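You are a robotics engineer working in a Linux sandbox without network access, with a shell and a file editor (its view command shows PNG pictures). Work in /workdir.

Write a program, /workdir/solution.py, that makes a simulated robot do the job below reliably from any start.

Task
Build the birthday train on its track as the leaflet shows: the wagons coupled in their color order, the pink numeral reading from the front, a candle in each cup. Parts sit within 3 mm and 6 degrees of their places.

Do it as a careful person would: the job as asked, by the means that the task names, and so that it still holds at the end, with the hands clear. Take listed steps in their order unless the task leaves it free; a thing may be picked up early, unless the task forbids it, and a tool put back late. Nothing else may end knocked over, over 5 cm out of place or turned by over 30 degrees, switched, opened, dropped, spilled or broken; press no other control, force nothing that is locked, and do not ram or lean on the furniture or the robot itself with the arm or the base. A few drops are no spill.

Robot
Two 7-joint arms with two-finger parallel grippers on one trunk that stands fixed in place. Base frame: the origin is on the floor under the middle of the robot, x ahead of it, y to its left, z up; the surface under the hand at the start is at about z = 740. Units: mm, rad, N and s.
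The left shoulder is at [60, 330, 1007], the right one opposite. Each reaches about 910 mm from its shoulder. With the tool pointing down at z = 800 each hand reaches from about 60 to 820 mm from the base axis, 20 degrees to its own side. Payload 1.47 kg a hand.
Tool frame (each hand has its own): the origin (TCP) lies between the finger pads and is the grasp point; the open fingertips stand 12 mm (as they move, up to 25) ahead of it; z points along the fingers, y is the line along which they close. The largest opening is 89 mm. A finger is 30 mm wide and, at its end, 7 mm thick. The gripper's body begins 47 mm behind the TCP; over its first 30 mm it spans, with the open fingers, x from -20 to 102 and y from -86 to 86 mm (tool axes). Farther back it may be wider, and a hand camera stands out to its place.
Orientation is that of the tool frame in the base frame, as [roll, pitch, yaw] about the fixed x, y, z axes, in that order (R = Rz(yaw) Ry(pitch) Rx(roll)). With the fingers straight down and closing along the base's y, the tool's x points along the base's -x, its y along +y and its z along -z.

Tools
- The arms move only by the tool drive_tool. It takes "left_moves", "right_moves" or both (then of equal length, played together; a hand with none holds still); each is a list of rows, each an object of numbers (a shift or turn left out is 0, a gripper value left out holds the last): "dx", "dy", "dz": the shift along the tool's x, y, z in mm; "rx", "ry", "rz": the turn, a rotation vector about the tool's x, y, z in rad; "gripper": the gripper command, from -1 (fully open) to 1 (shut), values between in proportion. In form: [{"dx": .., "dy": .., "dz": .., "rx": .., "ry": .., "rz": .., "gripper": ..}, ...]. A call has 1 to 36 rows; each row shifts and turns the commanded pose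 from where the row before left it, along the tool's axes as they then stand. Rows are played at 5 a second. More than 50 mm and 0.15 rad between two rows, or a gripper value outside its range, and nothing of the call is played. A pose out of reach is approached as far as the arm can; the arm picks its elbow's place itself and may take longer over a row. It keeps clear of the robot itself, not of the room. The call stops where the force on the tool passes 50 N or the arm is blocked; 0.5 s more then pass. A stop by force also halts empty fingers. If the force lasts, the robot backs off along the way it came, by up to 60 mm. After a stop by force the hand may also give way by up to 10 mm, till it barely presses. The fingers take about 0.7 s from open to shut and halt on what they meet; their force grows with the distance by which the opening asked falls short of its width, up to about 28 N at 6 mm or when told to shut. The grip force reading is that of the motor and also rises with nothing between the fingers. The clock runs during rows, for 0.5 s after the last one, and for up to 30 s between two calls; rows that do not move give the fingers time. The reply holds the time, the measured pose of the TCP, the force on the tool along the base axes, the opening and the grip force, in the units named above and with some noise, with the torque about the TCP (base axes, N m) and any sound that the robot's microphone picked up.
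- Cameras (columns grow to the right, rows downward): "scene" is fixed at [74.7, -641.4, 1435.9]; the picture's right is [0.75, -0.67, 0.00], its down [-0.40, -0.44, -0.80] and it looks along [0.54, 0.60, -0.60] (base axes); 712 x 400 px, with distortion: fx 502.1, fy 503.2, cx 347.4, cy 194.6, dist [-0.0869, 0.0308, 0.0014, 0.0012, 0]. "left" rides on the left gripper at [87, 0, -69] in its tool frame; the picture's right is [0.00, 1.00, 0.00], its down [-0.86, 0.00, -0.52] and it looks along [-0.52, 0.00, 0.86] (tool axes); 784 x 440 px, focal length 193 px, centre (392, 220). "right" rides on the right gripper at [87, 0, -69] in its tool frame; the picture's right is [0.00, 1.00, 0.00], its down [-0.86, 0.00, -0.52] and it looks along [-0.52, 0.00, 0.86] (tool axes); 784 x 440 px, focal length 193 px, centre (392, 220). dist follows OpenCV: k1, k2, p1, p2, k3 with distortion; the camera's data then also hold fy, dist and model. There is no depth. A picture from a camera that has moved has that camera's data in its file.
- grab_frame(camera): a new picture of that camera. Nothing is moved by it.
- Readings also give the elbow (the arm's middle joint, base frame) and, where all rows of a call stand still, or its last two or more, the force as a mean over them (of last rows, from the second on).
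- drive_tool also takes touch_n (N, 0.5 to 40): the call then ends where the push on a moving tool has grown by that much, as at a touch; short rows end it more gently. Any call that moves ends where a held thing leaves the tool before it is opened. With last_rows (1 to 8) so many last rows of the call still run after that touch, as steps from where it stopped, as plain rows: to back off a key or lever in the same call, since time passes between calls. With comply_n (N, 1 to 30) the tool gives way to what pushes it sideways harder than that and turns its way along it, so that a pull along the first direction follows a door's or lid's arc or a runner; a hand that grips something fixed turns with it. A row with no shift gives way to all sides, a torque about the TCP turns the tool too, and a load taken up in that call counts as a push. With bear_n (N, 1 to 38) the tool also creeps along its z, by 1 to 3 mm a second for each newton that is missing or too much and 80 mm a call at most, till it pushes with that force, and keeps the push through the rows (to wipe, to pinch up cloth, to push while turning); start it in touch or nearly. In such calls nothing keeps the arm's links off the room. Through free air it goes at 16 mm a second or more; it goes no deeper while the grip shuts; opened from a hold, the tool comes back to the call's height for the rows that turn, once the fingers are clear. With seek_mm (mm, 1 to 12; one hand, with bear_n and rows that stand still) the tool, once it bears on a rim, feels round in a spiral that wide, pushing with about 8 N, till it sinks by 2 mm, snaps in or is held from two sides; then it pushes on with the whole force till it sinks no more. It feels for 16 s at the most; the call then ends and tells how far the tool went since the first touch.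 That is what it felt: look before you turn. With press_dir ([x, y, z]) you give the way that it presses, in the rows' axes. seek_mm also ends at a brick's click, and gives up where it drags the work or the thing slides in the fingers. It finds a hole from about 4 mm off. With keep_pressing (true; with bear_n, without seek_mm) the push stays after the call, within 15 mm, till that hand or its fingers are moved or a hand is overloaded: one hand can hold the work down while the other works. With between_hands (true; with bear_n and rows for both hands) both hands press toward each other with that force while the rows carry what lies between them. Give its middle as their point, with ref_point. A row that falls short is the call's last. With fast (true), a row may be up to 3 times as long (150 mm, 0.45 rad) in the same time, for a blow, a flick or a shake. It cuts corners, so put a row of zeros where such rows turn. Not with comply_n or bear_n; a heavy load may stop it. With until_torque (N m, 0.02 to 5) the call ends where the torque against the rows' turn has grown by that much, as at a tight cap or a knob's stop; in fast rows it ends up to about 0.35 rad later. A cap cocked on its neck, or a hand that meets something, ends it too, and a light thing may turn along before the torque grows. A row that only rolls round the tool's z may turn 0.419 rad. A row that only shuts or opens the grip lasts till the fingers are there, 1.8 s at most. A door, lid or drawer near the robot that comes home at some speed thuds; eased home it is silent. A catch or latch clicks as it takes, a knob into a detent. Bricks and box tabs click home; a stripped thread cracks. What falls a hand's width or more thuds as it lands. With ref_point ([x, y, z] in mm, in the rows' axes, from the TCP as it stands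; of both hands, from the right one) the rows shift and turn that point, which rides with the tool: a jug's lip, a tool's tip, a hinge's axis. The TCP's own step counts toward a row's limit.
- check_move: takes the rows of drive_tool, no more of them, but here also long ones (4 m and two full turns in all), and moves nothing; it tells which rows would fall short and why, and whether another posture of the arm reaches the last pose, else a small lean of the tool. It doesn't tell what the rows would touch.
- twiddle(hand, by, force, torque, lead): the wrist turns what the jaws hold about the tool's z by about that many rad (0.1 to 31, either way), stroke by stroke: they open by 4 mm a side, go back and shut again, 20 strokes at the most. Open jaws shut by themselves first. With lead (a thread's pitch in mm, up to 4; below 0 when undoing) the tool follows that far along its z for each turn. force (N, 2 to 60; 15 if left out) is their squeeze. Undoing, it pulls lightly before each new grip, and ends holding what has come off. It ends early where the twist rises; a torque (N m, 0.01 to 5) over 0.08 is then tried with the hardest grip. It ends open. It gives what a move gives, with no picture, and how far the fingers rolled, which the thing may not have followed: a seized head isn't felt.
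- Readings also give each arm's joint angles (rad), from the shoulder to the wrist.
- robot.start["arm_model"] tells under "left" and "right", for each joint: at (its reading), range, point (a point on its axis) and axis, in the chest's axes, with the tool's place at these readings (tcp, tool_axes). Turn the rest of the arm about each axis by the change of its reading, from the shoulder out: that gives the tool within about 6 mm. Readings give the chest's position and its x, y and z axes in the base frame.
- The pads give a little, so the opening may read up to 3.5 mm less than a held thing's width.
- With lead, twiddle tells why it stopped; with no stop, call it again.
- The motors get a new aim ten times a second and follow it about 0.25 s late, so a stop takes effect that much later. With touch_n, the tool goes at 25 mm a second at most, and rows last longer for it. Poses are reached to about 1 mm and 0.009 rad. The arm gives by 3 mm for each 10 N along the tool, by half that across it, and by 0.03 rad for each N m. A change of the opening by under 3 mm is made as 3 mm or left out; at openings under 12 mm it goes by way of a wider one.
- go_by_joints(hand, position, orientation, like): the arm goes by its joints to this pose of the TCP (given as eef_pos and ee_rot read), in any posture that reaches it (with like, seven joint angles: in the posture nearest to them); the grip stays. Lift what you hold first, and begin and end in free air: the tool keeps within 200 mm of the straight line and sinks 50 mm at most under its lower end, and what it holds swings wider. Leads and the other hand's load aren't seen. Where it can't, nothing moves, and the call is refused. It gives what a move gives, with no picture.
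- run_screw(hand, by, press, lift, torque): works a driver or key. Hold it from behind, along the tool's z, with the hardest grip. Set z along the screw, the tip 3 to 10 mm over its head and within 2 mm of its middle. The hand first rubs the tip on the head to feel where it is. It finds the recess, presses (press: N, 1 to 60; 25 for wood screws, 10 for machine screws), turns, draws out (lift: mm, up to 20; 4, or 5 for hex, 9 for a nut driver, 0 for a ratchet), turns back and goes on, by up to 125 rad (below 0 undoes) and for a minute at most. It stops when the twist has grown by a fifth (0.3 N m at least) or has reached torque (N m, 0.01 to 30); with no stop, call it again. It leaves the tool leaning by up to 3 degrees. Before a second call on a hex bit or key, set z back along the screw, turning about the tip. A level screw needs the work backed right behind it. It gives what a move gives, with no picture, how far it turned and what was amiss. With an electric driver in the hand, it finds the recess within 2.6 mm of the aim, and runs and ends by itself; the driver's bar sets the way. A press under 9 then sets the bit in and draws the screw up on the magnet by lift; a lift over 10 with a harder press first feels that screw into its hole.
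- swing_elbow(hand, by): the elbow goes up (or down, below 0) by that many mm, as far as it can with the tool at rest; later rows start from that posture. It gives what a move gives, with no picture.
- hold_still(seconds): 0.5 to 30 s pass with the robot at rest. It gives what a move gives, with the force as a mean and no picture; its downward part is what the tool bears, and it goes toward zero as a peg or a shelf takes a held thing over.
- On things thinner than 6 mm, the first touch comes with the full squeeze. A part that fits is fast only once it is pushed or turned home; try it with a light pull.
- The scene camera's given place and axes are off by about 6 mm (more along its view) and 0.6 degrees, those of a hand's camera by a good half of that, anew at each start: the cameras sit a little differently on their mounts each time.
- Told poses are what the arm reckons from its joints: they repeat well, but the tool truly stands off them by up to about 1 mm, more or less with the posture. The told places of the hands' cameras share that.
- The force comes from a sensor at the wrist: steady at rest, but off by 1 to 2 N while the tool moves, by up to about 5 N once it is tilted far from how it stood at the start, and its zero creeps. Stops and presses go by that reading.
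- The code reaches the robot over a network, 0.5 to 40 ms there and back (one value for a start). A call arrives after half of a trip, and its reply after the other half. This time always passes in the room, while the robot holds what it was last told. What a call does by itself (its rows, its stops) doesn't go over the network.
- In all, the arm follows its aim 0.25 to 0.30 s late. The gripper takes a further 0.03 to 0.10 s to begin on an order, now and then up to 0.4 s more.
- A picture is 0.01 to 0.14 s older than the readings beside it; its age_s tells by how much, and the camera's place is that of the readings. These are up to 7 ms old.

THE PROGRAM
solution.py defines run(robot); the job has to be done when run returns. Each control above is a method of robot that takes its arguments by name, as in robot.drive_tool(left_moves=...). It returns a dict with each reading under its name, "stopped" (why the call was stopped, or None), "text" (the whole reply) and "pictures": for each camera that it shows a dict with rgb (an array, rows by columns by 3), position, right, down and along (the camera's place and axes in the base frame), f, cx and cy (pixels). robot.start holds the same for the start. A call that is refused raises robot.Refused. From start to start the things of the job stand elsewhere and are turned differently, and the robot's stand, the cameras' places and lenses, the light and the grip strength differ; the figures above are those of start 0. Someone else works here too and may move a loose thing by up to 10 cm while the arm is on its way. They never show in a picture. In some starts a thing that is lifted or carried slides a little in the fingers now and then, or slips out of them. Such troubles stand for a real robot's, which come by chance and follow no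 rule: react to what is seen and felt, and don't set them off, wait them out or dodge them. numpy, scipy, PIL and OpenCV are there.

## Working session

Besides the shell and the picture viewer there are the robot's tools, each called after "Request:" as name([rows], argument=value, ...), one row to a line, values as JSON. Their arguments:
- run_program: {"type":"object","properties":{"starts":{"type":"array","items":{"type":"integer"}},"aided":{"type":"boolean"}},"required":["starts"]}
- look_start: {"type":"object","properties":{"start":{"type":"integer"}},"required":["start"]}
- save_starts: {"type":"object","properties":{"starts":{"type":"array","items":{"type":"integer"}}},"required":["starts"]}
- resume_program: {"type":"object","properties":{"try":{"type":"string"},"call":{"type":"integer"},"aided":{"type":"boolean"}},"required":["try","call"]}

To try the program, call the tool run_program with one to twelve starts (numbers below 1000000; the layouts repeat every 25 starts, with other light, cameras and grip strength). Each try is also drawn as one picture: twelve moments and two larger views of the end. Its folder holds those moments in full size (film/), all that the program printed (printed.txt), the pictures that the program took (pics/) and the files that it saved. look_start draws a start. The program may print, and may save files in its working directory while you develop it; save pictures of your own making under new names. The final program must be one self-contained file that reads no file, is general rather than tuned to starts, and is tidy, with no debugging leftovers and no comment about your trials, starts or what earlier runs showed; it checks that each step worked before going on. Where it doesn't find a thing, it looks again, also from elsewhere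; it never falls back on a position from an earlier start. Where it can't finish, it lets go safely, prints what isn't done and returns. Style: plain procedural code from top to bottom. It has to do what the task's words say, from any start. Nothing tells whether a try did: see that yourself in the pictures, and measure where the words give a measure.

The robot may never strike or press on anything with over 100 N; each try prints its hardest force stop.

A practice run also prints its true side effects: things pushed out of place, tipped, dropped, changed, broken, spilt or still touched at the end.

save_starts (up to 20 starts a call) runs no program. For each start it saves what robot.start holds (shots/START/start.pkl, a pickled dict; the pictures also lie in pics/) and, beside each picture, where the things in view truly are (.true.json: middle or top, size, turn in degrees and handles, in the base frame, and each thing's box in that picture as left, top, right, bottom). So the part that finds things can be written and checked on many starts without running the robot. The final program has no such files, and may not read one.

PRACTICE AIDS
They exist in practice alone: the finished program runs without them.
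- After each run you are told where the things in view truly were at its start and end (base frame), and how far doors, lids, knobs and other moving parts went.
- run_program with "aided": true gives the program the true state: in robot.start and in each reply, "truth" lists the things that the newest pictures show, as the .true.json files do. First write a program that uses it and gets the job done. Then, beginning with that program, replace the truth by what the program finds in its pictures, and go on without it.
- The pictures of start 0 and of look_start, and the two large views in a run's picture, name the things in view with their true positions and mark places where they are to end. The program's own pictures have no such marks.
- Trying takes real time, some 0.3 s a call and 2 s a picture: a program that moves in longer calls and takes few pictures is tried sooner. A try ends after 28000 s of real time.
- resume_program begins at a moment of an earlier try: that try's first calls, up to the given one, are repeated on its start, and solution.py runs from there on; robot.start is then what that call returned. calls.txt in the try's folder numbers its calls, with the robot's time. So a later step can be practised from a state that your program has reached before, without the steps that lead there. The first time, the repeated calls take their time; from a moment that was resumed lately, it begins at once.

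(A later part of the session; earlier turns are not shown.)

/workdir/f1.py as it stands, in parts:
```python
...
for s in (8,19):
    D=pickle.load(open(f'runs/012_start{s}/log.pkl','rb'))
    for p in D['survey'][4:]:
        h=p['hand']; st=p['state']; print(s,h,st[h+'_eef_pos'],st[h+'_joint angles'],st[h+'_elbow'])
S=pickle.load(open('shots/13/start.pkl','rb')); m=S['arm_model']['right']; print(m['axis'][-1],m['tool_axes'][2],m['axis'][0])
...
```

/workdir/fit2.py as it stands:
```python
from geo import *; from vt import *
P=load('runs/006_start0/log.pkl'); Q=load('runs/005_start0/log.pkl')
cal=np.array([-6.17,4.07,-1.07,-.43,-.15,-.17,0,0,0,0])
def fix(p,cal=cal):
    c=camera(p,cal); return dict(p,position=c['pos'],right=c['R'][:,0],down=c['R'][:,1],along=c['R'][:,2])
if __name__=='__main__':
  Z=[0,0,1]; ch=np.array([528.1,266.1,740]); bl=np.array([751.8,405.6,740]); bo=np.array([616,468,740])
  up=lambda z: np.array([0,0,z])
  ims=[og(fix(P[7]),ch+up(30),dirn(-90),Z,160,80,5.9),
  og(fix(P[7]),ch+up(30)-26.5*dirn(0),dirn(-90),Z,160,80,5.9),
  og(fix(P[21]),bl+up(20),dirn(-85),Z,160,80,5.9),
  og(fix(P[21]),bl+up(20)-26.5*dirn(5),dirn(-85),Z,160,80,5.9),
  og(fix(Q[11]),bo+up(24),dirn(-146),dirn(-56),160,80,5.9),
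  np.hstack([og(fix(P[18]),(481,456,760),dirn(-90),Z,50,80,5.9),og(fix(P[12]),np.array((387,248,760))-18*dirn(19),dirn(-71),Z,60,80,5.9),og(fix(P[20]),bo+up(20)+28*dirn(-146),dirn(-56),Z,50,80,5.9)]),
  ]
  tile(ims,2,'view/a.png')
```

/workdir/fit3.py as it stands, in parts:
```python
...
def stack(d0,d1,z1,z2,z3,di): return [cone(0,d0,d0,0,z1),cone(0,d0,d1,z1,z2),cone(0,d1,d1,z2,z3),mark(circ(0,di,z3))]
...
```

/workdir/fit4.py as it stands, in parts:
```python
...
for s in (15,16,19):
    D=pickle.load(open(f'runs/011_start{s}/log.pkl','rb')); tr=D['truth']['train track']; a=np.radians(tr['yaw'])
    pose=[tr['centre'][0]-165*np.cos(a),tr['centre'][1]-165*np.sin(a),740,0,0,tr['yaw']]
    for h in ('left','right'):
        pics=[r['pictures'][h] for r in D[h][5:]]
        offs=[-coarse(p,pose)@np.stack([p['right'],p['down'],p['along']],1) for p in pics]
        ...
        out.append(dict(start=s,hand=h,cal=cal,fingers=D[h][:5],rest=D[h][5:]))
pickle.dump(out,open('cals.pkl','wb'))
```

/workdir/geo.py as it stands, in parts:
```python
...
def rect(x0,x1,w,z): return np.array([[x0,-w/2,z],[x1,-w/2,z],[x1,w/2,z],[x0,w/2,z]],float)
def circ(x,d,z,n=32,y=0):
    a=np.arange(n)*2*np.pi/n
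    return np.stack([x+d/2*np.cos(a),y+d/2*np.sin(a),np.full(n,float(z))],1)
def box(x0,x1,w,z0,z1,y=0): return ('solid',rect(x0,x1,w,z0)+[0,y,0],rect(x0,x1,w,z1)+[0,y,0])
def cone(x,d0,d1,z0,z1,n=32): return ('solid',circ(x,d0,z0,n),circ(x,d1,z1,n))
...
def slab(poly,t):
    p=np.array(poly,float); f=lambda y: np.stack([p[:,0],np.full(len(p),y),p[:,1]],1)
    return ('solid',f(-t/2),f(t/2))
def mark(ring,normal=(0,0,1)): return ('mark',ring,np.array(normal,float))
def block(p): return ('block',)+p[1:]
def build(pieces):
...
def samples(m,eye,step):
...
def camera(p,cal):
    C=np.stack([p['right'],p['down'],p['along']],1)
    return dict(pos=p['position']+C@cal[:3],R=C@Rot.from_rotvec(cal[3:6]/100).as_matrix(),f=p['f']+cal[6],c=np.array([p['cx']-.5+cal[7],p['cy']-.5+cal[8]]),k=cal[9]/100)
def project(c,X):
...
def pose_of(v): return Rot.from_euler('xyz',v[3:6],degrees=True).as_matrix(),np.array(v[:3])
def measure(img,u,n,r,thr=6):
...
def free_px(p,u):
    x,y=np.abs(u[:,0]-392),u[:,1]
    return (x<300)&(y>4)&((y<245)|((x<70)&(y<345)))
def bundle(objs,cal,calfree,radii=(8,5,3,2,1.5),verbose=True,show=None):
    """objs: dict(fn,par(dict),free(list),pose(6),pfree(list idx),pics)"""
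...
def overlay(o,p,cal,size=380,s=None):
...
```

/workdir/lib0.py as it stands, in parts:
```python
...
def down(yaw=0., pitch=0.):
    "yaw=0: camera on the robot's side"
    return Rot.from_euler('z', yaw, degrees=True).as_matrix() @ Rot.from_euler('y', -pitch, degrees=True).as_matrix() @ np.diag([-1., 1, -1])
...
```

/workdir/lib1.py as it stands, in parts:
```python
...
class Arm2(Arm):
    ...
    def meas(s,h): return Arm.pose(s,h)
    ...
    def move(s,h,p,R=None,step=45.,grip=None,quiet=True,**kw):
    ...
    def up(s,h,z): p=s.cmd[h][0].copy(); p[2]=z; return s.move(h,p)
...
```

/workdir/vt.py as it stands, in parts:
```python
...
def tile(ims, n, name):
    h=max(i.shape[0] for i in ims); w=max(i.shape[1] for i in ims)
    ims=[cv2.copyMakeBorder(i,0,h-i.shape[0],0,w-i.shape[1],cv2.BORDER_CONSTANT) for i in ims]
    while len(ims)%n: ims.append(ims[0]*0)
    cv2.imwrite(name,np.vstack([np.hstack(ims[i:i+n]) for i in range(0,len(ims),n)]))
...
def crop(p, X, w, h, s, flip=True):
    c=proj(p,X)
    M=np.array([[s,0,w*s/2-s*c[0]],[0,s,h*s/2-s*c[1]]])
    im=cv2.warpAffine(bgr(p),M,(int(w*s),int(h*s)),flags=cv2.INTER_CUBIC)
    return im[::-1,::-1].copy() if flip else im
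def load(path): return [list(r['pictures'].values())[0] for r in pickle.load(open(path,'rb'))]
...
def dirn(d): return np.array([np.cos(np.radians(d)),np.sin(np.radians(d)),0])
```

View /workdir/view/f.png

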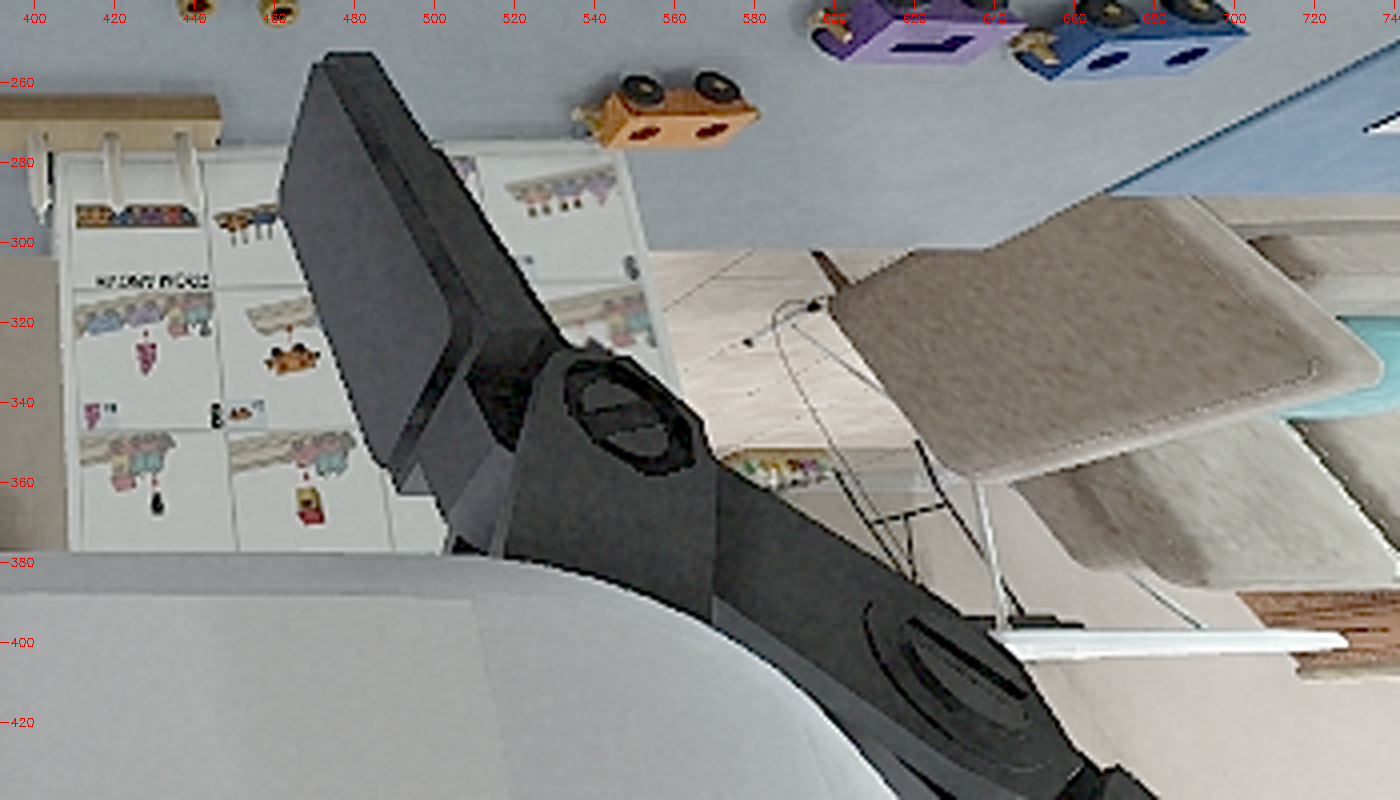

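```bash
cd /workdir && cat > fit5.py <<'E'
from geo import *; from lib0 import rpy
import itertools, sys
from scipy.sparse import lil_matrix
C0=np.array([[0,1,0],[-.8566,0,-.5160],[-.5160,0,.8566]]).T; C0/=np.linalg.norm(C0,axis=0); P0=np.array([86.,0,-70])
def mount(x): return P0+x[:3], C0@Rot.from_rotvec(x[3:6]/100).as_matrix()
def pr(pos,R,X,f=192.9):
    q=(X-pos)@R; return np.array([391.5,219.5])+f*q[:,:2]/q[:,2:]
H={}
for s in (0,2,5,8,9,11,13,15,16,19,22,23):
    D=pickle.load(open(f'runs/012_start{s}/log.pkl','rb'))
    for h in ('left','right'): H[s,h]=dict(pics=[p for p in D['survey'] if p['hand']==h],rest=[],truth=D['truth'])
def tool(p,h): st=p['state']; return np.array(st[h+'_eef_pos']),rpy(st[h+'_ee_rot'])
for d in pickle.load(open('cals.pkl','rb')):
    h=d['hand']; o=H[d['start'],h]
    for r in d['rest']: p=r['pictures'][h]; p['state']=r['state']; o['rest'].append(p)
    o['cal']=d['cal']
for (s,h),o in H.items():
    ps=o['pics']+o['rest']; T=[tool(p,h) for p in ps]
    o['tp']=np.mean([(p['position']-t)@R for p,(t,R) in zip(ps,T)],0)
    o['tR']=Rot.from_matrix([R.T@np.stack([p['right'],p['down'],p['along']],1) for p,(t,R) in zip(ps,T)]).mean().as_matrix()
    for p in ps: p['img']=p['rgb'].astype(np.float32)
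o=H[19,'right']; pos=o['tp']+o['tR']@o['cal'][:3]; R=o['tR']@Rot.from_rotvec(o['cal'][3:6]/100).as_matrix()
def back(u,ax,v):
    d=R@np.array([(u[0]-391.5)/192.9,(u[1]-219.5)/192.9,1]); return pos+d*(v-pos[ax])/d[ax]
segs=[((475,252.3),(483,252.3),0,15),((486,255),(498,274),0,15),((504,280),(530,322),0,9),((469,258),(462,283),1,44.4),((463,295),(483,350),0,-14),((575,356),(635,393),0,13),
 ((518,379),(536,382),2,-47),((539,383),(560,390),2,-47),((563,392),(580,403),2,-47),((583,405),(598,418),2,-47),((600,420),(611,434),2,-47),((420,377.5),(495,377.7),2,-47)]
S=np.array([[back(a,ax,v),back(b,ax,v)] for a,b,ax,v in segs]); print(np.round(S.reshape(-1,6),1))
S0=S.copy(); N=8; t=(np.arange(N)+.5)/N
def pts(S):
    P=(S[:,:1]+t[None,:,None]*(S[:,1:]-S[:,:1])).reshape(-1,3); D=np.repeat(S[:,1]-S[:,0],N,0)
    return np.vstack([P,P*[1,-1,1]]),np.vstack([D,D*[1,-1,1]])
def normals(pos,R,P,D):
    u=pr(pos,R,P); g=pr(pos,R,P+.01*D)-u; g/=np.linalg.norm(g,axis=1)[:,None]; return u,np.stack([-g[:,1],g[:,0]],1)
P,Dr=pts(S)
for k,o in H.items():
    u,n=normals(P0,C0,P,Dr); G=np.array(list(itertools.product(np.arange(-12,12.1,1),repeat=3)))
    im=cv2.GaussianBlur(np.mean([np.minimum(p['img'].mean(2),70) for p in o['pics']],0),(0,0),1.5); gx,gy=cv2.Sobel(im,-1,1,0),cv2.Sobel(im,-1,0,1)
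    q=(P[None]-P0-G[:,None])@C0; U=np.clip(np.round([391.5,219.5]+192.9*q[...,:2]/q[...,2:]).astype(int),0,[783,439])
    sc=np.abs(gx[U[...,1],U[...,0]]*n[:,0]+gy[U[...,1],U[...,0]]*n[:,1]).mean(1); o['x']=np.r_[G[sc.argmax()],0,0,0]
def chassis(H=42): return [block(box(-52,52,40,22,H-.01)),mark(rect(-52,52,40,H)),mark(rect(-45.6,5.4,23.1,H)),block(box(26,38,12,H,H+15))]
M=build(chassis())
def world(o,h,p,x,mode):
    pos,R=mount(x)
    if mode=='eef': T,Q=tool(p,h)
    else: Q=np.stack([p['right'],p['down'],p['along']],1)@o['tR'].T; T=p['position']-Q@o['tp']
    return T+Q@pos,Q@R
mode=sys.argv[1]; keys=list(H)
for (s,h),o in H.items():
    tr=[t_ for t_ in o['truth'] if t_['name']=='train track'][0]; a=np.radians(tr['yaw']); o['c0']=np.array([tr['centre'][0]-165*np.cos(a),tr['centre'][1]-165*np.sin(a),740,tr['yaw']],float); o['c']=o['c0'].copy()
for it,r in enumerate((4,3,2,3,2,1.5)):
    P,Dr=pts(S)
    for (s,h),o in H.items():
        pos,R=mount(o['x']); u,n=normals(pos,R,P,Dr); ms=[measure(p['img'],u,n,r) for p in o['pics']]
        off=np.median([m[0] for m in ms],0); ok=(np.sum([m[1] for m in ms],0)>=3)&(u[:,1]<435); o['obs']=(u+off[:,None]*n,n*ok[:,None]); o['cobs']=[]
        if it>=3:
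          for p in o['rest']:
            pos,R=world(o,h,p,o['x'],mode); Q,T=pose_of([*o['c'][:3],0,0,o['c'][3]]); ei,tt=samples(M,(pos-T)@Q,4); d=M['b'][ei]-M['a'][ei]; X=M['a'][ei]+tt[:,None]*d
            u,n=normals(pos,R,X@Q.T+T,d@Q.T); off,ok,g=measure(p['img'],u,n,r+(it==3)); ok&=free_px(p,u); o['cobs'].append((p,X[ok],(u+off[:,None]*n)[ok],n[ok]))
    def res(x,split=False):
        S_=x[:S.size].reshape(S.shape); P,_=pts(S_); out=[]
        for i,(s,h) in enumerate(keys):
            o=H[s,h]; y=x[S.size+10*i:][:10]; pos,R=mount(y); a=((pr(pos,R,P)-o['obs'][0])*o['obs'][1]).sum(1); Q,T=pose_of([*y[6:9],0,0,y[9]])
            b=[((pr(*world(o,h,p,y,mode),X@Q.T+T)-u)*n).sum(1)*.5 for p,X,u,n in o['cobs']]
            out.append((a,np.concatenate(b+[[]]),np.r_[y[:3]*.05,y[3:6]*.4,(y[6:]-o['c0'])*.2]))
        if split: return out
        return np.concatenate([np.concatenate(o_) for o_ in out]+[(S_-S0).ravel()*.04])
    x=np.r_[S.ravel(),np.concatenate([np.r_[H[k]['x'],H[k]['c']] for k in keys])]
    L=[sum(map(len,o_)) for o_ in res(x,True)]; J=lil_matrix((sum(L)+S.size,len(x)),dtype=int); J[:,:S.size]=1; a=0
    for i,l in enumerate(L): J[a:a+l,S.size+10*i:S.size+10*i+10]=1; a+=l
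    from scipy.optimize._numdiff import approx_derivative
    for _ in range(3):
        e=res(x); Jm=approx_derivative(res,x,method='2-point',abs_step=1e-4,sparsity=J).toarray(); w=1/(1+(e/max(.3,r/5))**2); x=x-np.linalg.solve(Jm.T@(Jm*w[:,None]),Jm.T@(w*e))
    S=x[:S.size].reshape(S.shape)
    for i,k in enumerate(keys): H[k]['x']=x[S.size+10*i:][:6]; H[k]['c']=x[S.size+10*i+6:][:4]
print(np.round(S.reshape(-1,6),2).tolist())
for k,o_ in zip(keys,res(x,True)): print(k,np.round(H[k]['x'],2),'res %.2f'%np.median(np.abs(o_[0])),('chassis %.3f'%(2*np.mean(np.minimum(np.abs(o_[1]),.5))),np.round(H[k]['c']-H[k]['c0'],1)) if len(o_[1]) else '')
pickle.dump((S,{k:H[k]['x'] for k in keys}),open(f'grip_{mode}.pkl','wb'))
E
python3 fit5.py cam & python3 fit5.py eef | grep chassis > /tmp/eef.txt; wait; cat /tmp/eef.txt
```

```text
[[ 15.   47.4  11.7  15.   51.7  11.7]
 [ 15.   52.4   9.5  15.   52.5  -3.6]
 [  9.   58.   -1.9   9.   57.8 -23.1]
 [ 12.   44.4  10.5  -7.7  44.4  10.5]
 [-14.   45.1   6.9 -14.   44.9 -22.7]
 [ 13.   62.6 -36.8  13.   72.  -46.2]
 [ 24.9  34.1 -47.   23.1  39.3 -47. ]
 [ 22.5  40.3 -47.   17.9  47.8 -47. ]
 [ 16.5  49.2 -47.    8.1  58.2 -47. ]
 [  6.4  59.9 -47.   -5.9  71.3 -47. ]
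 [ -8.1  73.2 -47.  -25.5  87.3 -47. ]
 [ 25.9   9.6 -47.   25.7  28.2 -47. ]]
[[10.72, 48.77, 14.97, 18.03, 44.69, 7.55], [14.8, 51.81, 11.19, 17.53, 50.42, -5.96], [7.76, 58.29, -4.95, 8.42, 57.96, -24.25], [14.7, 44.13, 10.42, -1.81, 44.25, 10.41], [-14.51, 44.63, 14.37, -14.61, 44.59, -13.56], [7.9, 67.4, -37.11, 10.1, 73.31, -45.89], [24.85, 30.37, -46.95, 24.09, 35.88, -47.76], [31.57, 38.07, -53.24, 27.09, 40.97, -51.58], [15.58, 52.14, -50.55, 11.73, 54.99, -49.34], [8.04, 59.76, -49.15, -0.45, 70.92, -53.68], [-9.9, 75.12, -51.7, -26.43, 88.14, -47.73], [24.86, 12.01, -46.94, 24.72, 29.35, -46.94]]
(0, 'left') [-1.57 -4.97 -2.96 -0.8  -0.31 -0.19] res 0.10 
(0, 'right') [ 1.78  0.88  0.66 -1.2  -0.19  0.28] res 0.11 
(2, 'left') [ 1.84  1.94  3.69 -0.27  0.75 -0.21] res 0.07 
(2, 'right') [ 5.19 -1.39 -6.43 -0.04 -0.26  0.11] res 0.10 
(5, 'left') [ 2.39  0.5   1.42 -0.13  0.07  0.16] res 0.05 
(5, 'right') [ 0.07 -1.91 -3.92  0.2   0.06 -0.25] res 0.12 
(8, 'left') [ 5.14  1.23 -5.23 -0.3  -0.34  0.53] res 0.10 
(8, 'right') [-3.29  1.03  3.83 -0.28 -0.3   0.34] res 0.05 
(9, 'left') [ 3.96  1.77  2.77 -0.71 -0.46 -0.21] res 0.08 
(9, 'right') [-3.41 -1.66 -0.46 -0.53 -0.09 -0.29] res 0.08 
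(11, 'left') [-1.12 -0.36  1.97  0.12  0.39 -0.4 ] res 0.11 
(11, 'right') [ 2.76  1.    0.7  -0.12 -0.02 -0.07] res 0.07 
(13, 'left') [ 3.58 -0.   -0.72 -0.6   0.21  0.48] res 0.10 
(13, 'right') [-0.74 -2.88  5.36 -0.19 -0.17 -0.22] res 0.08 
(15, 'left') [-1.89 -1.7   1.67 -0.54 -0.53  0.24] res 0.10 ('chassis 0.275', array([-1.3, -0.6, -0.1,  0.3]))
(15, 'right') [-4.08  4.11  1.11  0.53 -0.29 -0.6 ] res 0.06 ('chassis 0.390', array([-1.2, -0.6,  0.1,  0.4]))
(16, 'left') [ 6.06  3.17 -5.82 -0.04  0.41  0.07] res 0.13 ('chassis 0.202', array([-1.4,  0.4, -0.6,  0.5]))
(16, 'right') [ 2.63 -0.99  4.3  -0.35 -1.08 -0.08] res 0.17 ('chassis 0.264', array([-0.5, -1.4,  0.2,  0.3]))
(19, 'left') [ 3.27 -0.09 -4.97 -0.47  0.42 -0.07] res 0.14 ('chassis 0.328', array([-1.5, -0.6, -0.4,  0.4]))
(19, 'right') [-2.71  2.41  2.44 -0.32  0.11  0.41] res 0.18 ('chassis 0.213', array([-1. , -0.5,  0.3,  0.5]))
(22, 'left') [ 2.4  -1.25 -3.04 -0.17 -0.97  0.78] res 0.10 
(22, 'right') [ 3.42 -2.83  1.04  0.14 -0.23  0.55] res 0.12 
(23, 'left') [-3.2   4.2   2.84 -0.22 -0.27  0.02] res 0.10 
(23, 'right') [-1.7   1.65  3.15  0.23  0.75 -0.46] res 0.07 
(15, 'left') [-1.98 -1.79  1.72 -0.51 -0.51  0.18] res 0.10 ('chassis 0.263', array([-1.1, -0.7, -0.1,  0.4]))
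(15, 'right') [-4.41  4.17  1.16  0.68 -0.41 -0.65] res 0.07 ('chassis 0.366', array([-0.9, -0.8, -0.1,  0.4]))
(16, 'left') [ 5.77  3.17 -5.88  0.18  0.41  0.03] res 0.14 ('chassis 0.223', array([-1.6,  0.6, -0.6,  0.5]))
(16, 'right') [ 2.59 -1.17  4.39 -0.3  -0.92 -0.15] res 0.11 ('chassis 0.317', array([-0.5, -1.3,  0.3,  0.5]))
(19, 'left') [ 3.01 -0.08 -5.07 -0.34  0.48  0.02] res 0.17 ('chassis 0.337', array([-1.5, -0.4, -0.5,  0.4]))
(19, 'right') [-2.87  2.21  2.45 -0.19  0.32  0.34] res 0.18 ('chassis 0.206', array([-1. , -0.3,  0.1,  0.6]))
```

```bash
cd /workdir && sed -i 's/,2,-47)/,0,24.8)/g; s/(635,393),0,13)/(635,393),0,10)/; s/(530,322),0,9)/(530,322),0,8)/' fit5.py && python3 - <<'E'
s=open('/workdir/fit5.py').read()
s=s.replace("+[(S_-S0).ravel()*.04])","+[reg(S_)])").replace("sum(L)+S.size,len(x)","sum(L)+len(reg(S)),len(x)")
s=s.replace("mode=sys.argv[1]","""def reg(S):
    d0=S0[:,1]-S0[:,0]; d0/=np.linalg.norm(d0,axis=1)[:,None]; d=S[:,1]-S[:,0]; out=[(S-S0).ravel()*.04,((S-S0)*d0[:,None]).sum(2).ravel()*.5]
    for i,ax in ((0,1),(1,2),(2,2),(3,0),(4,2),(11,1)): out.append(np.delete(d[i],ax)*10)
    out.append(d[5:,0]*10); out.append(np.diff(S[6:,0,0])*10)
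    return np.concatenate(out)
mode=sys.argv[1]""").replace("w=1/(1+(e/max(.3,r/5))**2);","w=1/(1+(e/max(.3,r/5))**2); w[sum(L):]=1;")
open('/workdir/fit5.py','w').write(s)
E
python3 fit5.py cam | tail -25 | grep -E "chassis|\[\[" ; python3 - <<'E'
import pickle,numpy as np
S,X=pickle.load(open('/workdir/grip_cam.pkl','rb')); X=np.array(list(X.values())); print(X.mean(0).round(2),X.std(0).round(2))
E
```

```text
[[14.61, 47.41, 11.16, 14.6, 51.67, 11.16], [15.59, 51.51, 9.52, 15.6, 51.53, -3.55], [7.47, 58.51, -1.08, 7.5, 58.56, -22.39], [12.02, 44.48, 10.83, -7.69, 44.49, 10.82], [-14.72, 44.6, 6.95, -14.72, 44.59, -22.72], [7.26, 65.81, -34.79, 7.26, 75.67, -44.6], [23.87, 34.17, -47.04, 23.87, 38.26, -47.75], [23.87, 38.86, -47.89, 23.87, 42.95, -49.44], [23.86, 43.35, -49.66, 23.86, 45.94, -51.41], [23.86, 46.4, -51.74, 23.86, 47.89, -53.85], [23.86, 48.02, -54.21, 23.86, 48.6, -56.25], [23.86, 10.28, -46.58, 23.83, 28.05, -46.73]]
(15, 'left') [-1.78 -1.78  1.68 -0.63 -0.48  0.22] res 0.08 ('chassis 0.280', array([-1.3, -0.6, -0. ,  0.4]))
(15, 'right') [-4.43  4.26  1.02  0.81 -0.4  -0.56] res 0.18 ('chassis 0.400', array([-1.2, -0.6,  0. ,  0.4]))
(16, 'left') [ 6.04  3.16 -5.85 -0.02  0.41  0.04] res 0.10 ('chassis 0.203', array([-1.4,  0.4, -0.6,  0.5]))
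(16, 'right') [ 2.69 -1.11  4.35 -0.39 -0.99 -0.15] res 0.14 ('chassis 0.269', array([-0.5, -1.4,  0.2,  0.4]))
(19, 'left') [ 2.99 -0.07 -5.1  -0.28  0.4  -0.06] res 0.15 ('chassis 0.328', array([-1.6, -0.6, -0.3,  0.4]))
(19, 'right') [-2.45  2.55  2.5  -0.52 -0.    0.43] res 0.17 ('chassis 0.203', array([-0.9, -0.5,  0.3,  0.4]))
[ 0.77  0.05  0.08 -0.14 -0.03 -0.01] [3.07 2.24 3.42 0.43 0.4  0.31]
```

```bash
cd /workdir && cat > solution.py <<'E'
import sys, os
sys.path.insert(0, '/workdir')
from lib1 import *
def run(robot):
    a = Arm2(robot); h='right'; out={}
    def snap():
        a.move(h,a.cmd[h][0]); r=a.snap(h); p=r['pictures'][h]; p['state']={k:v for k,v in a.last.items() if k.startswith(h)}; p['hand']=h; return p
    a.move('left',[330,480,1000],down()); a.move(h,[380,-330,1000],down(-90)); a.move(h,[380,-330,1000],down(-180))
    r=robot.go_by_joints(hand=h,position=[380,-330,1000],orientation=[np.pi,0,0],like=[0,-.4,0,2.2,0,1.3,0]); a.last=r; print(r['text'][:900]); a.cmd[h]=a.meas(h)
    def view(c,yaw,pitch,dist,z):
        p=np.array([c[0],c[1],z])-dist*np.array([np.cos(np.radians(yaw)),np.sin(np.radians(yaw)),0])
        a.up(h,880); a.move(h,[p[0],p[1],880],down(yaw,pitch)); a.move(h,p); return snap()
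    out['four']=[view((612,-371),y,pt,d,z) for y,pt,d,z in ((-246,30,20,790),(-200,20,10,810),(-156,20,20,800),(-110,0,-30,835),(-66,30,20,790))]
    out['cup']=[view((547,-270),y,pt,d,z) for y,pt,d,z in ((-60,30,0,785),(-150,0,-10,775),(-240,0,-50,800))]
    out['rack']=[view(c,y,pt,d,z) for c,y,pt,d,z in (((703,-247),-290,20,10,815),((715,-215),-335,25,30,810),((703,-247),-250,0,0,850))]
    a.up(h,900)
    pickle.dump(out, open('log.pkl','wb'))
E
```

```text
(no output)
```

Request:
run_program(starts=[0], aided=true)

```text
start 0: the program ran to its end; ended at 69 s after 60 calls; force stops 0; side effects: none; picture: runs/013_start0/film.png
truly, at the start (base frame, mm): train track middle [528.0, 102.0, 768.0], turned -90.0 degrees; engine boiler middle [616.0, 468.0, 767.0], turned -146.0 degrees; smoke stack middle [481.0, 456.0, 755.0], turned -81.0 degrees; engine cab middle [387.0, 248.0, 763.0], turned -161.0 degrees; purple wagon middle [669.0, 193.0, 755.0], turned 96.0 degrees; blue wagon middle [751.0, 406.0, 755.0], turned -85.0 degrees; orange wagon middle [755.0, 257.0, 755.0], turned -88.0 degrees; number four middle [612.0, -371.0, 772.0], turned 24.0 degrees; candle cup middle [732.0, -25.0, 750.0], turned -101.0 degrees; birthday candle middle [753.0, -105.0, 781.0], turned -110.0 degrees; candle cup middle [671.0, -6.0, 750.0], turned -74.0 degrees; birthday candle middle [737.0, -153.0, 781.0], turned -110.0 degrees; candle cup middle [609.0, -206.0, 750.0], turned -95.0 degrees; birthday candle middle [720.0, -200.0, 781.0], turned -110.0 degrees; candle cup middle [547.0, -270.0, 750.0], turned -71.0 degrees; birthday candle middle [703.0, -247.0, 781.0], turned -110.0 degrees
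truly, at the end (base frame, mm): train track middle [528.0, 102.0, 768.0], turned -90.0 degrees; engine boiler middle [616.0, 468.0, 767.0], turned -146.0 degrees; smoke stack middle [481.0, 456.0, 755.0], turned -81.0 degrees; engine cab middle [387.0, 248.0, 763.0], turned -161.0 degrees; purple wagon middle [669.0, 193.0, 755.0], turned 96.0 degrees; blue wagon middle [751.0, 406.0, 755.0], turned -85.0 degrees; orange wagon middle [755.0, 257.0, 755.0], turned -88.0 degrees; number four middle [612.0, -371.0, 772.0], turned 24.0 degrees; candle cup middle [732.0, -25.0, 750.0], turned -101.0 degrees; birthday candle middle [753.0, -105.0, 781.0], turned -110.0 degrees; candle cup middle [671.0, -6.0, 750.0], turned -74.0 degrees; birthday candle middle [737.0, -153.0, 781.0], turned -110.0 degrees; candle cup middle [609.0, -206.0, 750.0], turned -95.0 degrees; birthday candle middle [720.0, -200.0, 781.0], turned -110.0 degrees; candle cup middle [547.0, -270.0, 750.0], turned -71.0 degrees; birthday candle middle [703.0, -247.0, 781.0], turned -110.0 degrees
clock: 8.7
left_eef_pos: [329.1, 480.1, 1000.1]
left_ee_rot: [3.141, 0.0, -3.142]
left_force: [-0.2, -0.1, 0.0]
left_torque: [0.02, -0.03, 0.0]
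left_finger_gap: 88.8
left_grasp_force: 0.0
left_joint angles: [0.892, -1.208, -0.874, 2.388, -0.812, 1.724, -2.81]
left_elbow: [-73.0, 558.9, 1142.0]
right_eef_pos: [379.6, -330.3, 999.8]
right_ee_rot: [-3.14, 0.001, 0.0]
right_force: [-0.2, 0.0, 0.2]
right_torque: [0.01, -0.02, 0.0]
right_finger_gap: 88.8
right_grasp_force: 0.1
right_joint angles: [0.0, -0.538, -0.002, 2.442, 0.002, 1.239, -0.002]
right_elbow: [-45.1, -329.9, 1285.1]
chest position: [-0.1, 0.2, 1007.1]
chest axes: [[1.0, 0.0, 0.0001], [0.0, 1.0, 0.0], [-0.0001, 0.0, 1.0]]
```

```bash
cd /workdir && cat > f1.py <<'E'
from geo import *; from vt import *; from lib0 import rpy
C0=np.array([[0,1,0],[-.8566,0,-.5160],[-.5160,0,.8566]]).T; C0/=np.linalg.norm(C0,axis=0); P0=np.array([86.,0,-70])
D=pickle.load(open('runs/013_start0/log.pkl','rb')); x=pickle.load(open('grip_cam.pkl','rb'))[1][0,'right']
for k in D:
    for p in D[k]:
        T=np.array(p['state']['right_eef_pos']); Q=rpy(p['state']['right_ee_rot']); R=Q@C0@Rot.from_rotvec(x[3:]/100).as_matrix()
        p['position']=T+Q@(P0+x[:3]); p['right'],p['down'],p['along']=R.T
pickle.dump(D,open('close.pkl','wb'))
c=np.array([612,-371,772.]); u=dirn(24); n=np.array([-u[1],u[0],0])
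ims=[og(D['four'][0],c-6*n,u,[0,0,1],60,76,6),og(D['four'][4],c+6*n,u,[0,0,1],60,76,6),crop(D['four'][2],c,90,114,4),crop(D['four'][3],c,90,114,4)]
ims+=[crop(p,[547,-270,750],60,76,6) for p in D['cup'][:2]]+[crop(D['rack'][0],[703,-247,775],120,152,3),crop(D['rack'][1],[715,-215,770],180,228,2)]
tile(ims,4,'view/f.png')
E
python3 f1.py
```

```text
(no output)
```

View /workdir/view/f.png

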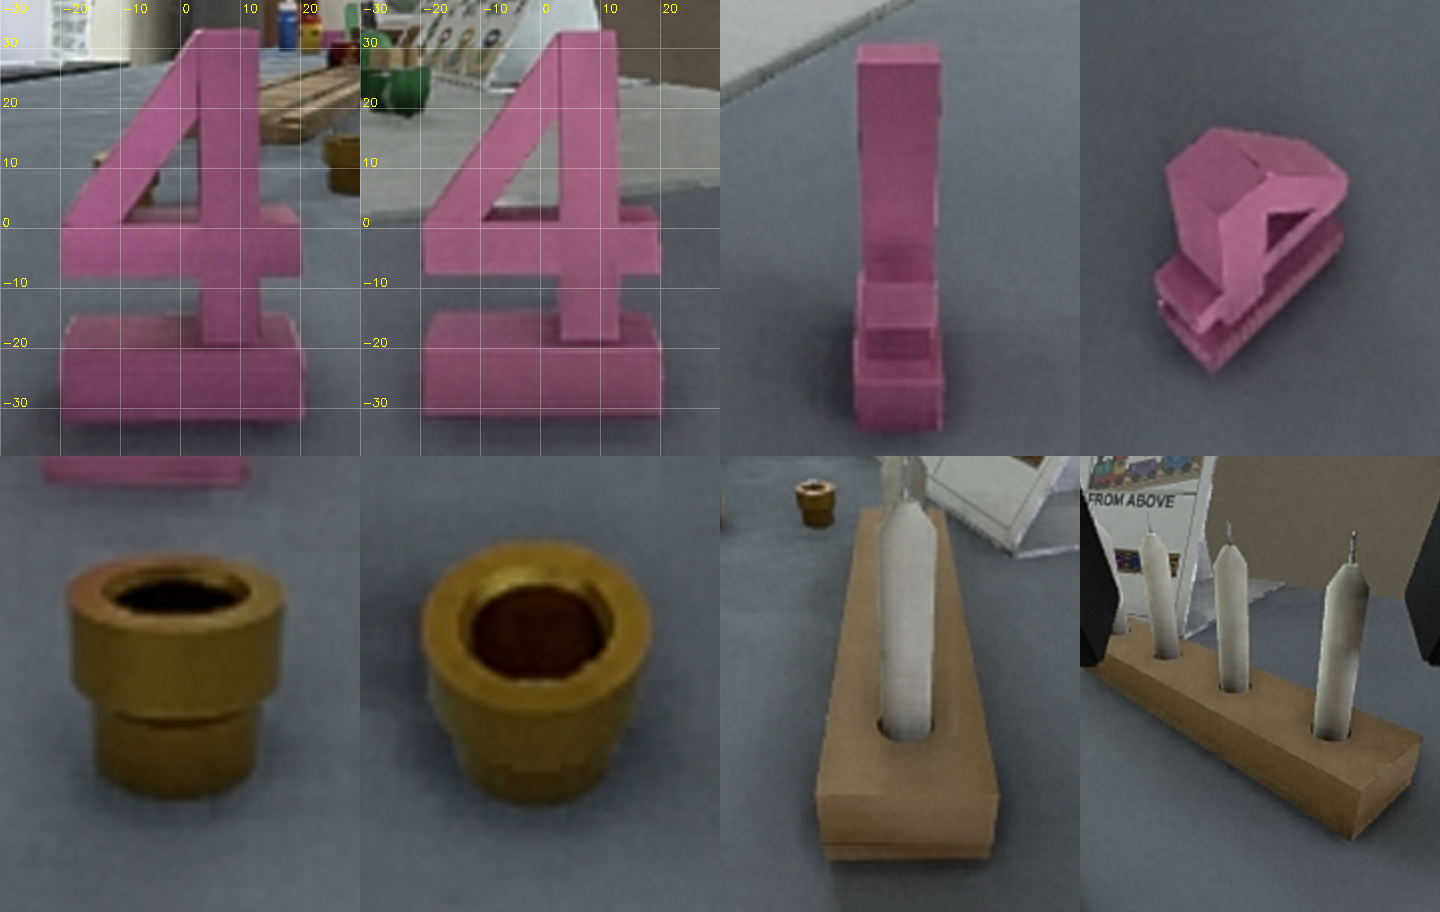

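```bash
cd /workdir && cat fit3.py | head -30; cat > fit6.py <<'E'
from geo import *; from vt import *
D=pickle.load(open('close.pkl','rb'))
def four(L=40,W=16,F=12,t=12,s0=3,s1=13,H=64,c0=24,c1=32,cl=-20,cr=20,d0=-10,d1=49):
    return [box(-L/2,L/2,W,0,F),box(s0,s1,t,F,H),box(cl,cr,t,c0,c1),slab([(cl,c1),(d0,c1),(s0,d1),(s0,H)],t)]
def cup(d0=18,d1=22,z0=9,H=20,b0=16,b1=13,c=1.5): return [cone(0,d0,d0,0,z0),cone(0,d1,d1,z0,H),mark(circ(0,b0,H)),mark(circ(0,b1,H-c))]
def rack(L=200,W=36,H=22,d=12,h=55,h2=62,d2=4,sp=50):
    return [box(-L/2,L/2,W,0,H)]+[q for i in (-1.5,-.5,.5,1.5) for q in (cone(i*sp,d,d,H,6+h),cone(i*sp,d,d2,6+h,6+h2))]
import inspect
def mk(fn,pose,pics,pfree,fixed=()):
    par={k:v.default for k,v in inspect.signature(fn).parameters.items()}
    return dict(fn=fn,par=par,free=[],all=[k for k in par if k not in fixed],pose=pose,pfree=pfree,pics=pics)
O=[mk(four,[612,-371,740,0,0,24],D['four'],[0,1,2,5],('H',)),mk(cup,[547,-270,740,0,0,0],D['cup'],[0,1,2],('H',)),mk(rack,[728,-176,740,0,0,-110],D['rack'],[0,1,5])]
cal=np.zeros(10); ims=[]
for o in O:
    bundle([o],cal,[],radii=(5,3),verbose=False); o['free']=o['all']; bundle([o],cal,[],radii=(5,3,2,1.5))
    ims+=[overlay(o,p,cal,300) for p in o['pics'][:4]]
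tile(ims,5,'view/f.png')
E
python3 fit6.py
```

```text
from fit2 import *
def engine(H,px,pw,pt,ph,nx,nd,nt,tz,tx,tw,wz,wd,w1,w2,w3,wy,bz,th,g0,g1,x0,x1,tW):
    m=[box(-52,52,40,bz,H),mark(rect(-45.5,5.5,23,H)),box(px-pw/2,px+pw/2,pw,H,ph-1.5),('solid',rect(px-pw/2,px+pw/2,pw,ph-1.5),rect(px-pt/2,px+pt/2,pt,ph)),
       cone(nx,nd,nd,tz,nt-1.5),cone(nx,nd,nd-2.5,nt-1.5,nt),box(52,tx,tw,tz-2.5,tz)]
    for x in (w1,w2,w3):
        for s in (-1,1): m.append(ycyl(x,s*20.5,s*wy,wd,wz))
    m+=[box(x0,x1,2*g0,0,th),box(x0,x1,tW/2-g1,0,th,(tW/2+g1)/2),box(x0,x1,tW/2-g1,0,th,-(tW/2+g1)/2),block(box(-64,-52,34,12,26))]
    return m
def wagon(rx,ro,ri,rz,rb,nx,nd,nt,tz,tx,tw,wx,wd,wy,bz):
    m=[box(-40,40,40,bz,30),cone(rx,ro,ro,rb,rz),mark(circ(rx,ri,rz)),cone(nx,nd,nd,tz,nt-1.5),cone(nx,nd,nd-2.5,nt-1.5,nt),box(40,tx,tw,tz-2.5,tz)]
    for x in (-wx,wx):
        for s in (-1,1): m.append(ycyl(x,s*20.5,s*wy,wd,wd/2))
    return m
def boiler(L,d,z,f0,f1,fw,px,pd,pz,sd,sz,dx,dd,dz,b1,b2):
    return [xcyl(-L/2,L/2,d,z),box(f0,f1,fw,0,z-8),cone(px,sd,sd,z+10,sz),cone(px,pd,pd,sz,pz),block(cone(dx,dd,dd*.7,z+14,dz)),cone(dx,dd,dd,z+14,dz-4)]
def stack(d0,d1,z1,z2,z3,di): return [cone(0,d0,d0,0,z1),cone(0,d0,d1,z1,z2),cone(0,d1,d1,z2,z3),mark(circ(0,di,z3))]
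def cab(w,h,rw,rh): return [box(-w/2,w/2,w,0,h),box(-rw/2,rw/2,rw,h+.7,rh-.7)]
def mk(fn,par,pose,pics,pfree=[0,1,5],fixed=()): return dict(fn=fn,par=par,free=[k for k in par if k not in fixed],pose=pose,pfree=pfree,pics=pics)
if __name__=='__main__':
  e=mk(engine,dict(H=42,px=31,pw=12,pt=10,ph=56,nx=62,nd=6,nt=40,tz=26,tx=71,tw=12,wz=22,wd=28,w1=-39,w2=-9,w3=37,wy=26.5,bz=22,th=12,g0=18.5,g1=29,x0=-66,x1=394,tW=80),[528.13,266.12,740,0,0,-89.85],Q[17:23]+[P[i] for i in (0,1,2,3,7,8,9,10,11)],[],fixed=['H'])
  wp=dict(rx=-50,ro=18,ri=8.5,rz=23,rb=19,nx=50,nd=6,nt=28,tz=14.5,tx=59,tw=12,wx=25,wd=24,wy=26.5,bz=10)
  w1=mk(wagon,wp,[751.9,405.6,740,0,0,-85],Q[9:11]+[P[21]]); w2=mk(wagon,wp,[669.3,193.4,740,0,0,96.2],Q[6:8]); w2['free']=[]
  b=mk(boiler,dict(L=60,d=32,z=24,f0=-25,f1=25,fw=22,px=-15,pd=8,pz=53,sd=17,sz=41.5,dx=11,dd=11,dz=49,b1=0,b2=0),[615.4,467.6,740,0,0,-146],Q[11:13]+P[19:21]+[P[18]],fixed=['b1','b2'])
  s=mk(stack,dict(d0=16,d1=25,z1=14,z2=24,z3=31,di=18),[481,456,740,0,0,0],Q[13:15]+[P[18]],[0,1])
  c=mk(cab,dict(w=36,h=42,rw=40,rh=47),[387,248,740,0,0,19],Q[15:17]+P[12:18])
  for o in ([e],[w1,w2],[b],[s],[c]): bundle(o,cal,[],radii=(5,4,3,2,1.5))
  tile([overlay(e,P[7],cal,450,2.2),overlay(e,P[8],cal,450,1.5),overlay(w1,P[21],cal,450),overlay(w2,Q[6],cal,450),overlay(b,P[19],cal,450),overlay(b,Q[12],cal,450),overlay(s,P[18],cal,450),overlay(c,P[13],cal,450)],4,'view/a.png')
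cal 
four p0:612.96±0.07 p1:-371.83±0.04 p2:740.92±0.06 p5:24.00±0.16 | L=39.81±0.14 W=15.03±0.12 F=11.63±0.10 t=11.51±0.09 s0=3.01±0.10 s1=12.76±0.09 c0=23.01±0.12 c1=31.83±0.10 cl=-20.14±0.11 cr=19.67±0.11 d0=-10.53±0.21 d1=50.58±0.28
med res [0.21 0.16 0.32 0.19 0.2 ]
cal 
cup p0:547.97±0.06 p1:-270.11±0.06 p2:740.57±0.07 | d0=17.04±0.24 d1=21.89±0.11 z0=10.79±0.16 b0=14.90±0.15 b1=13.00±5.00 c=1.50±5.00
med res [0.17 0.16 0.24]
cal 
rack p0:729.22±0.05 p1:-176.83±0.09 p5:-109.66±0.04 | L=198.39±0.24 W=39.79±0.07 H=23.46±0.06 d=12.13±0.07 h=54.00±0.23 h2=63.85±0.19 d2=12.38±0.16 sp=49.90±0.08
med res [0.21 0.17 0.17]
```

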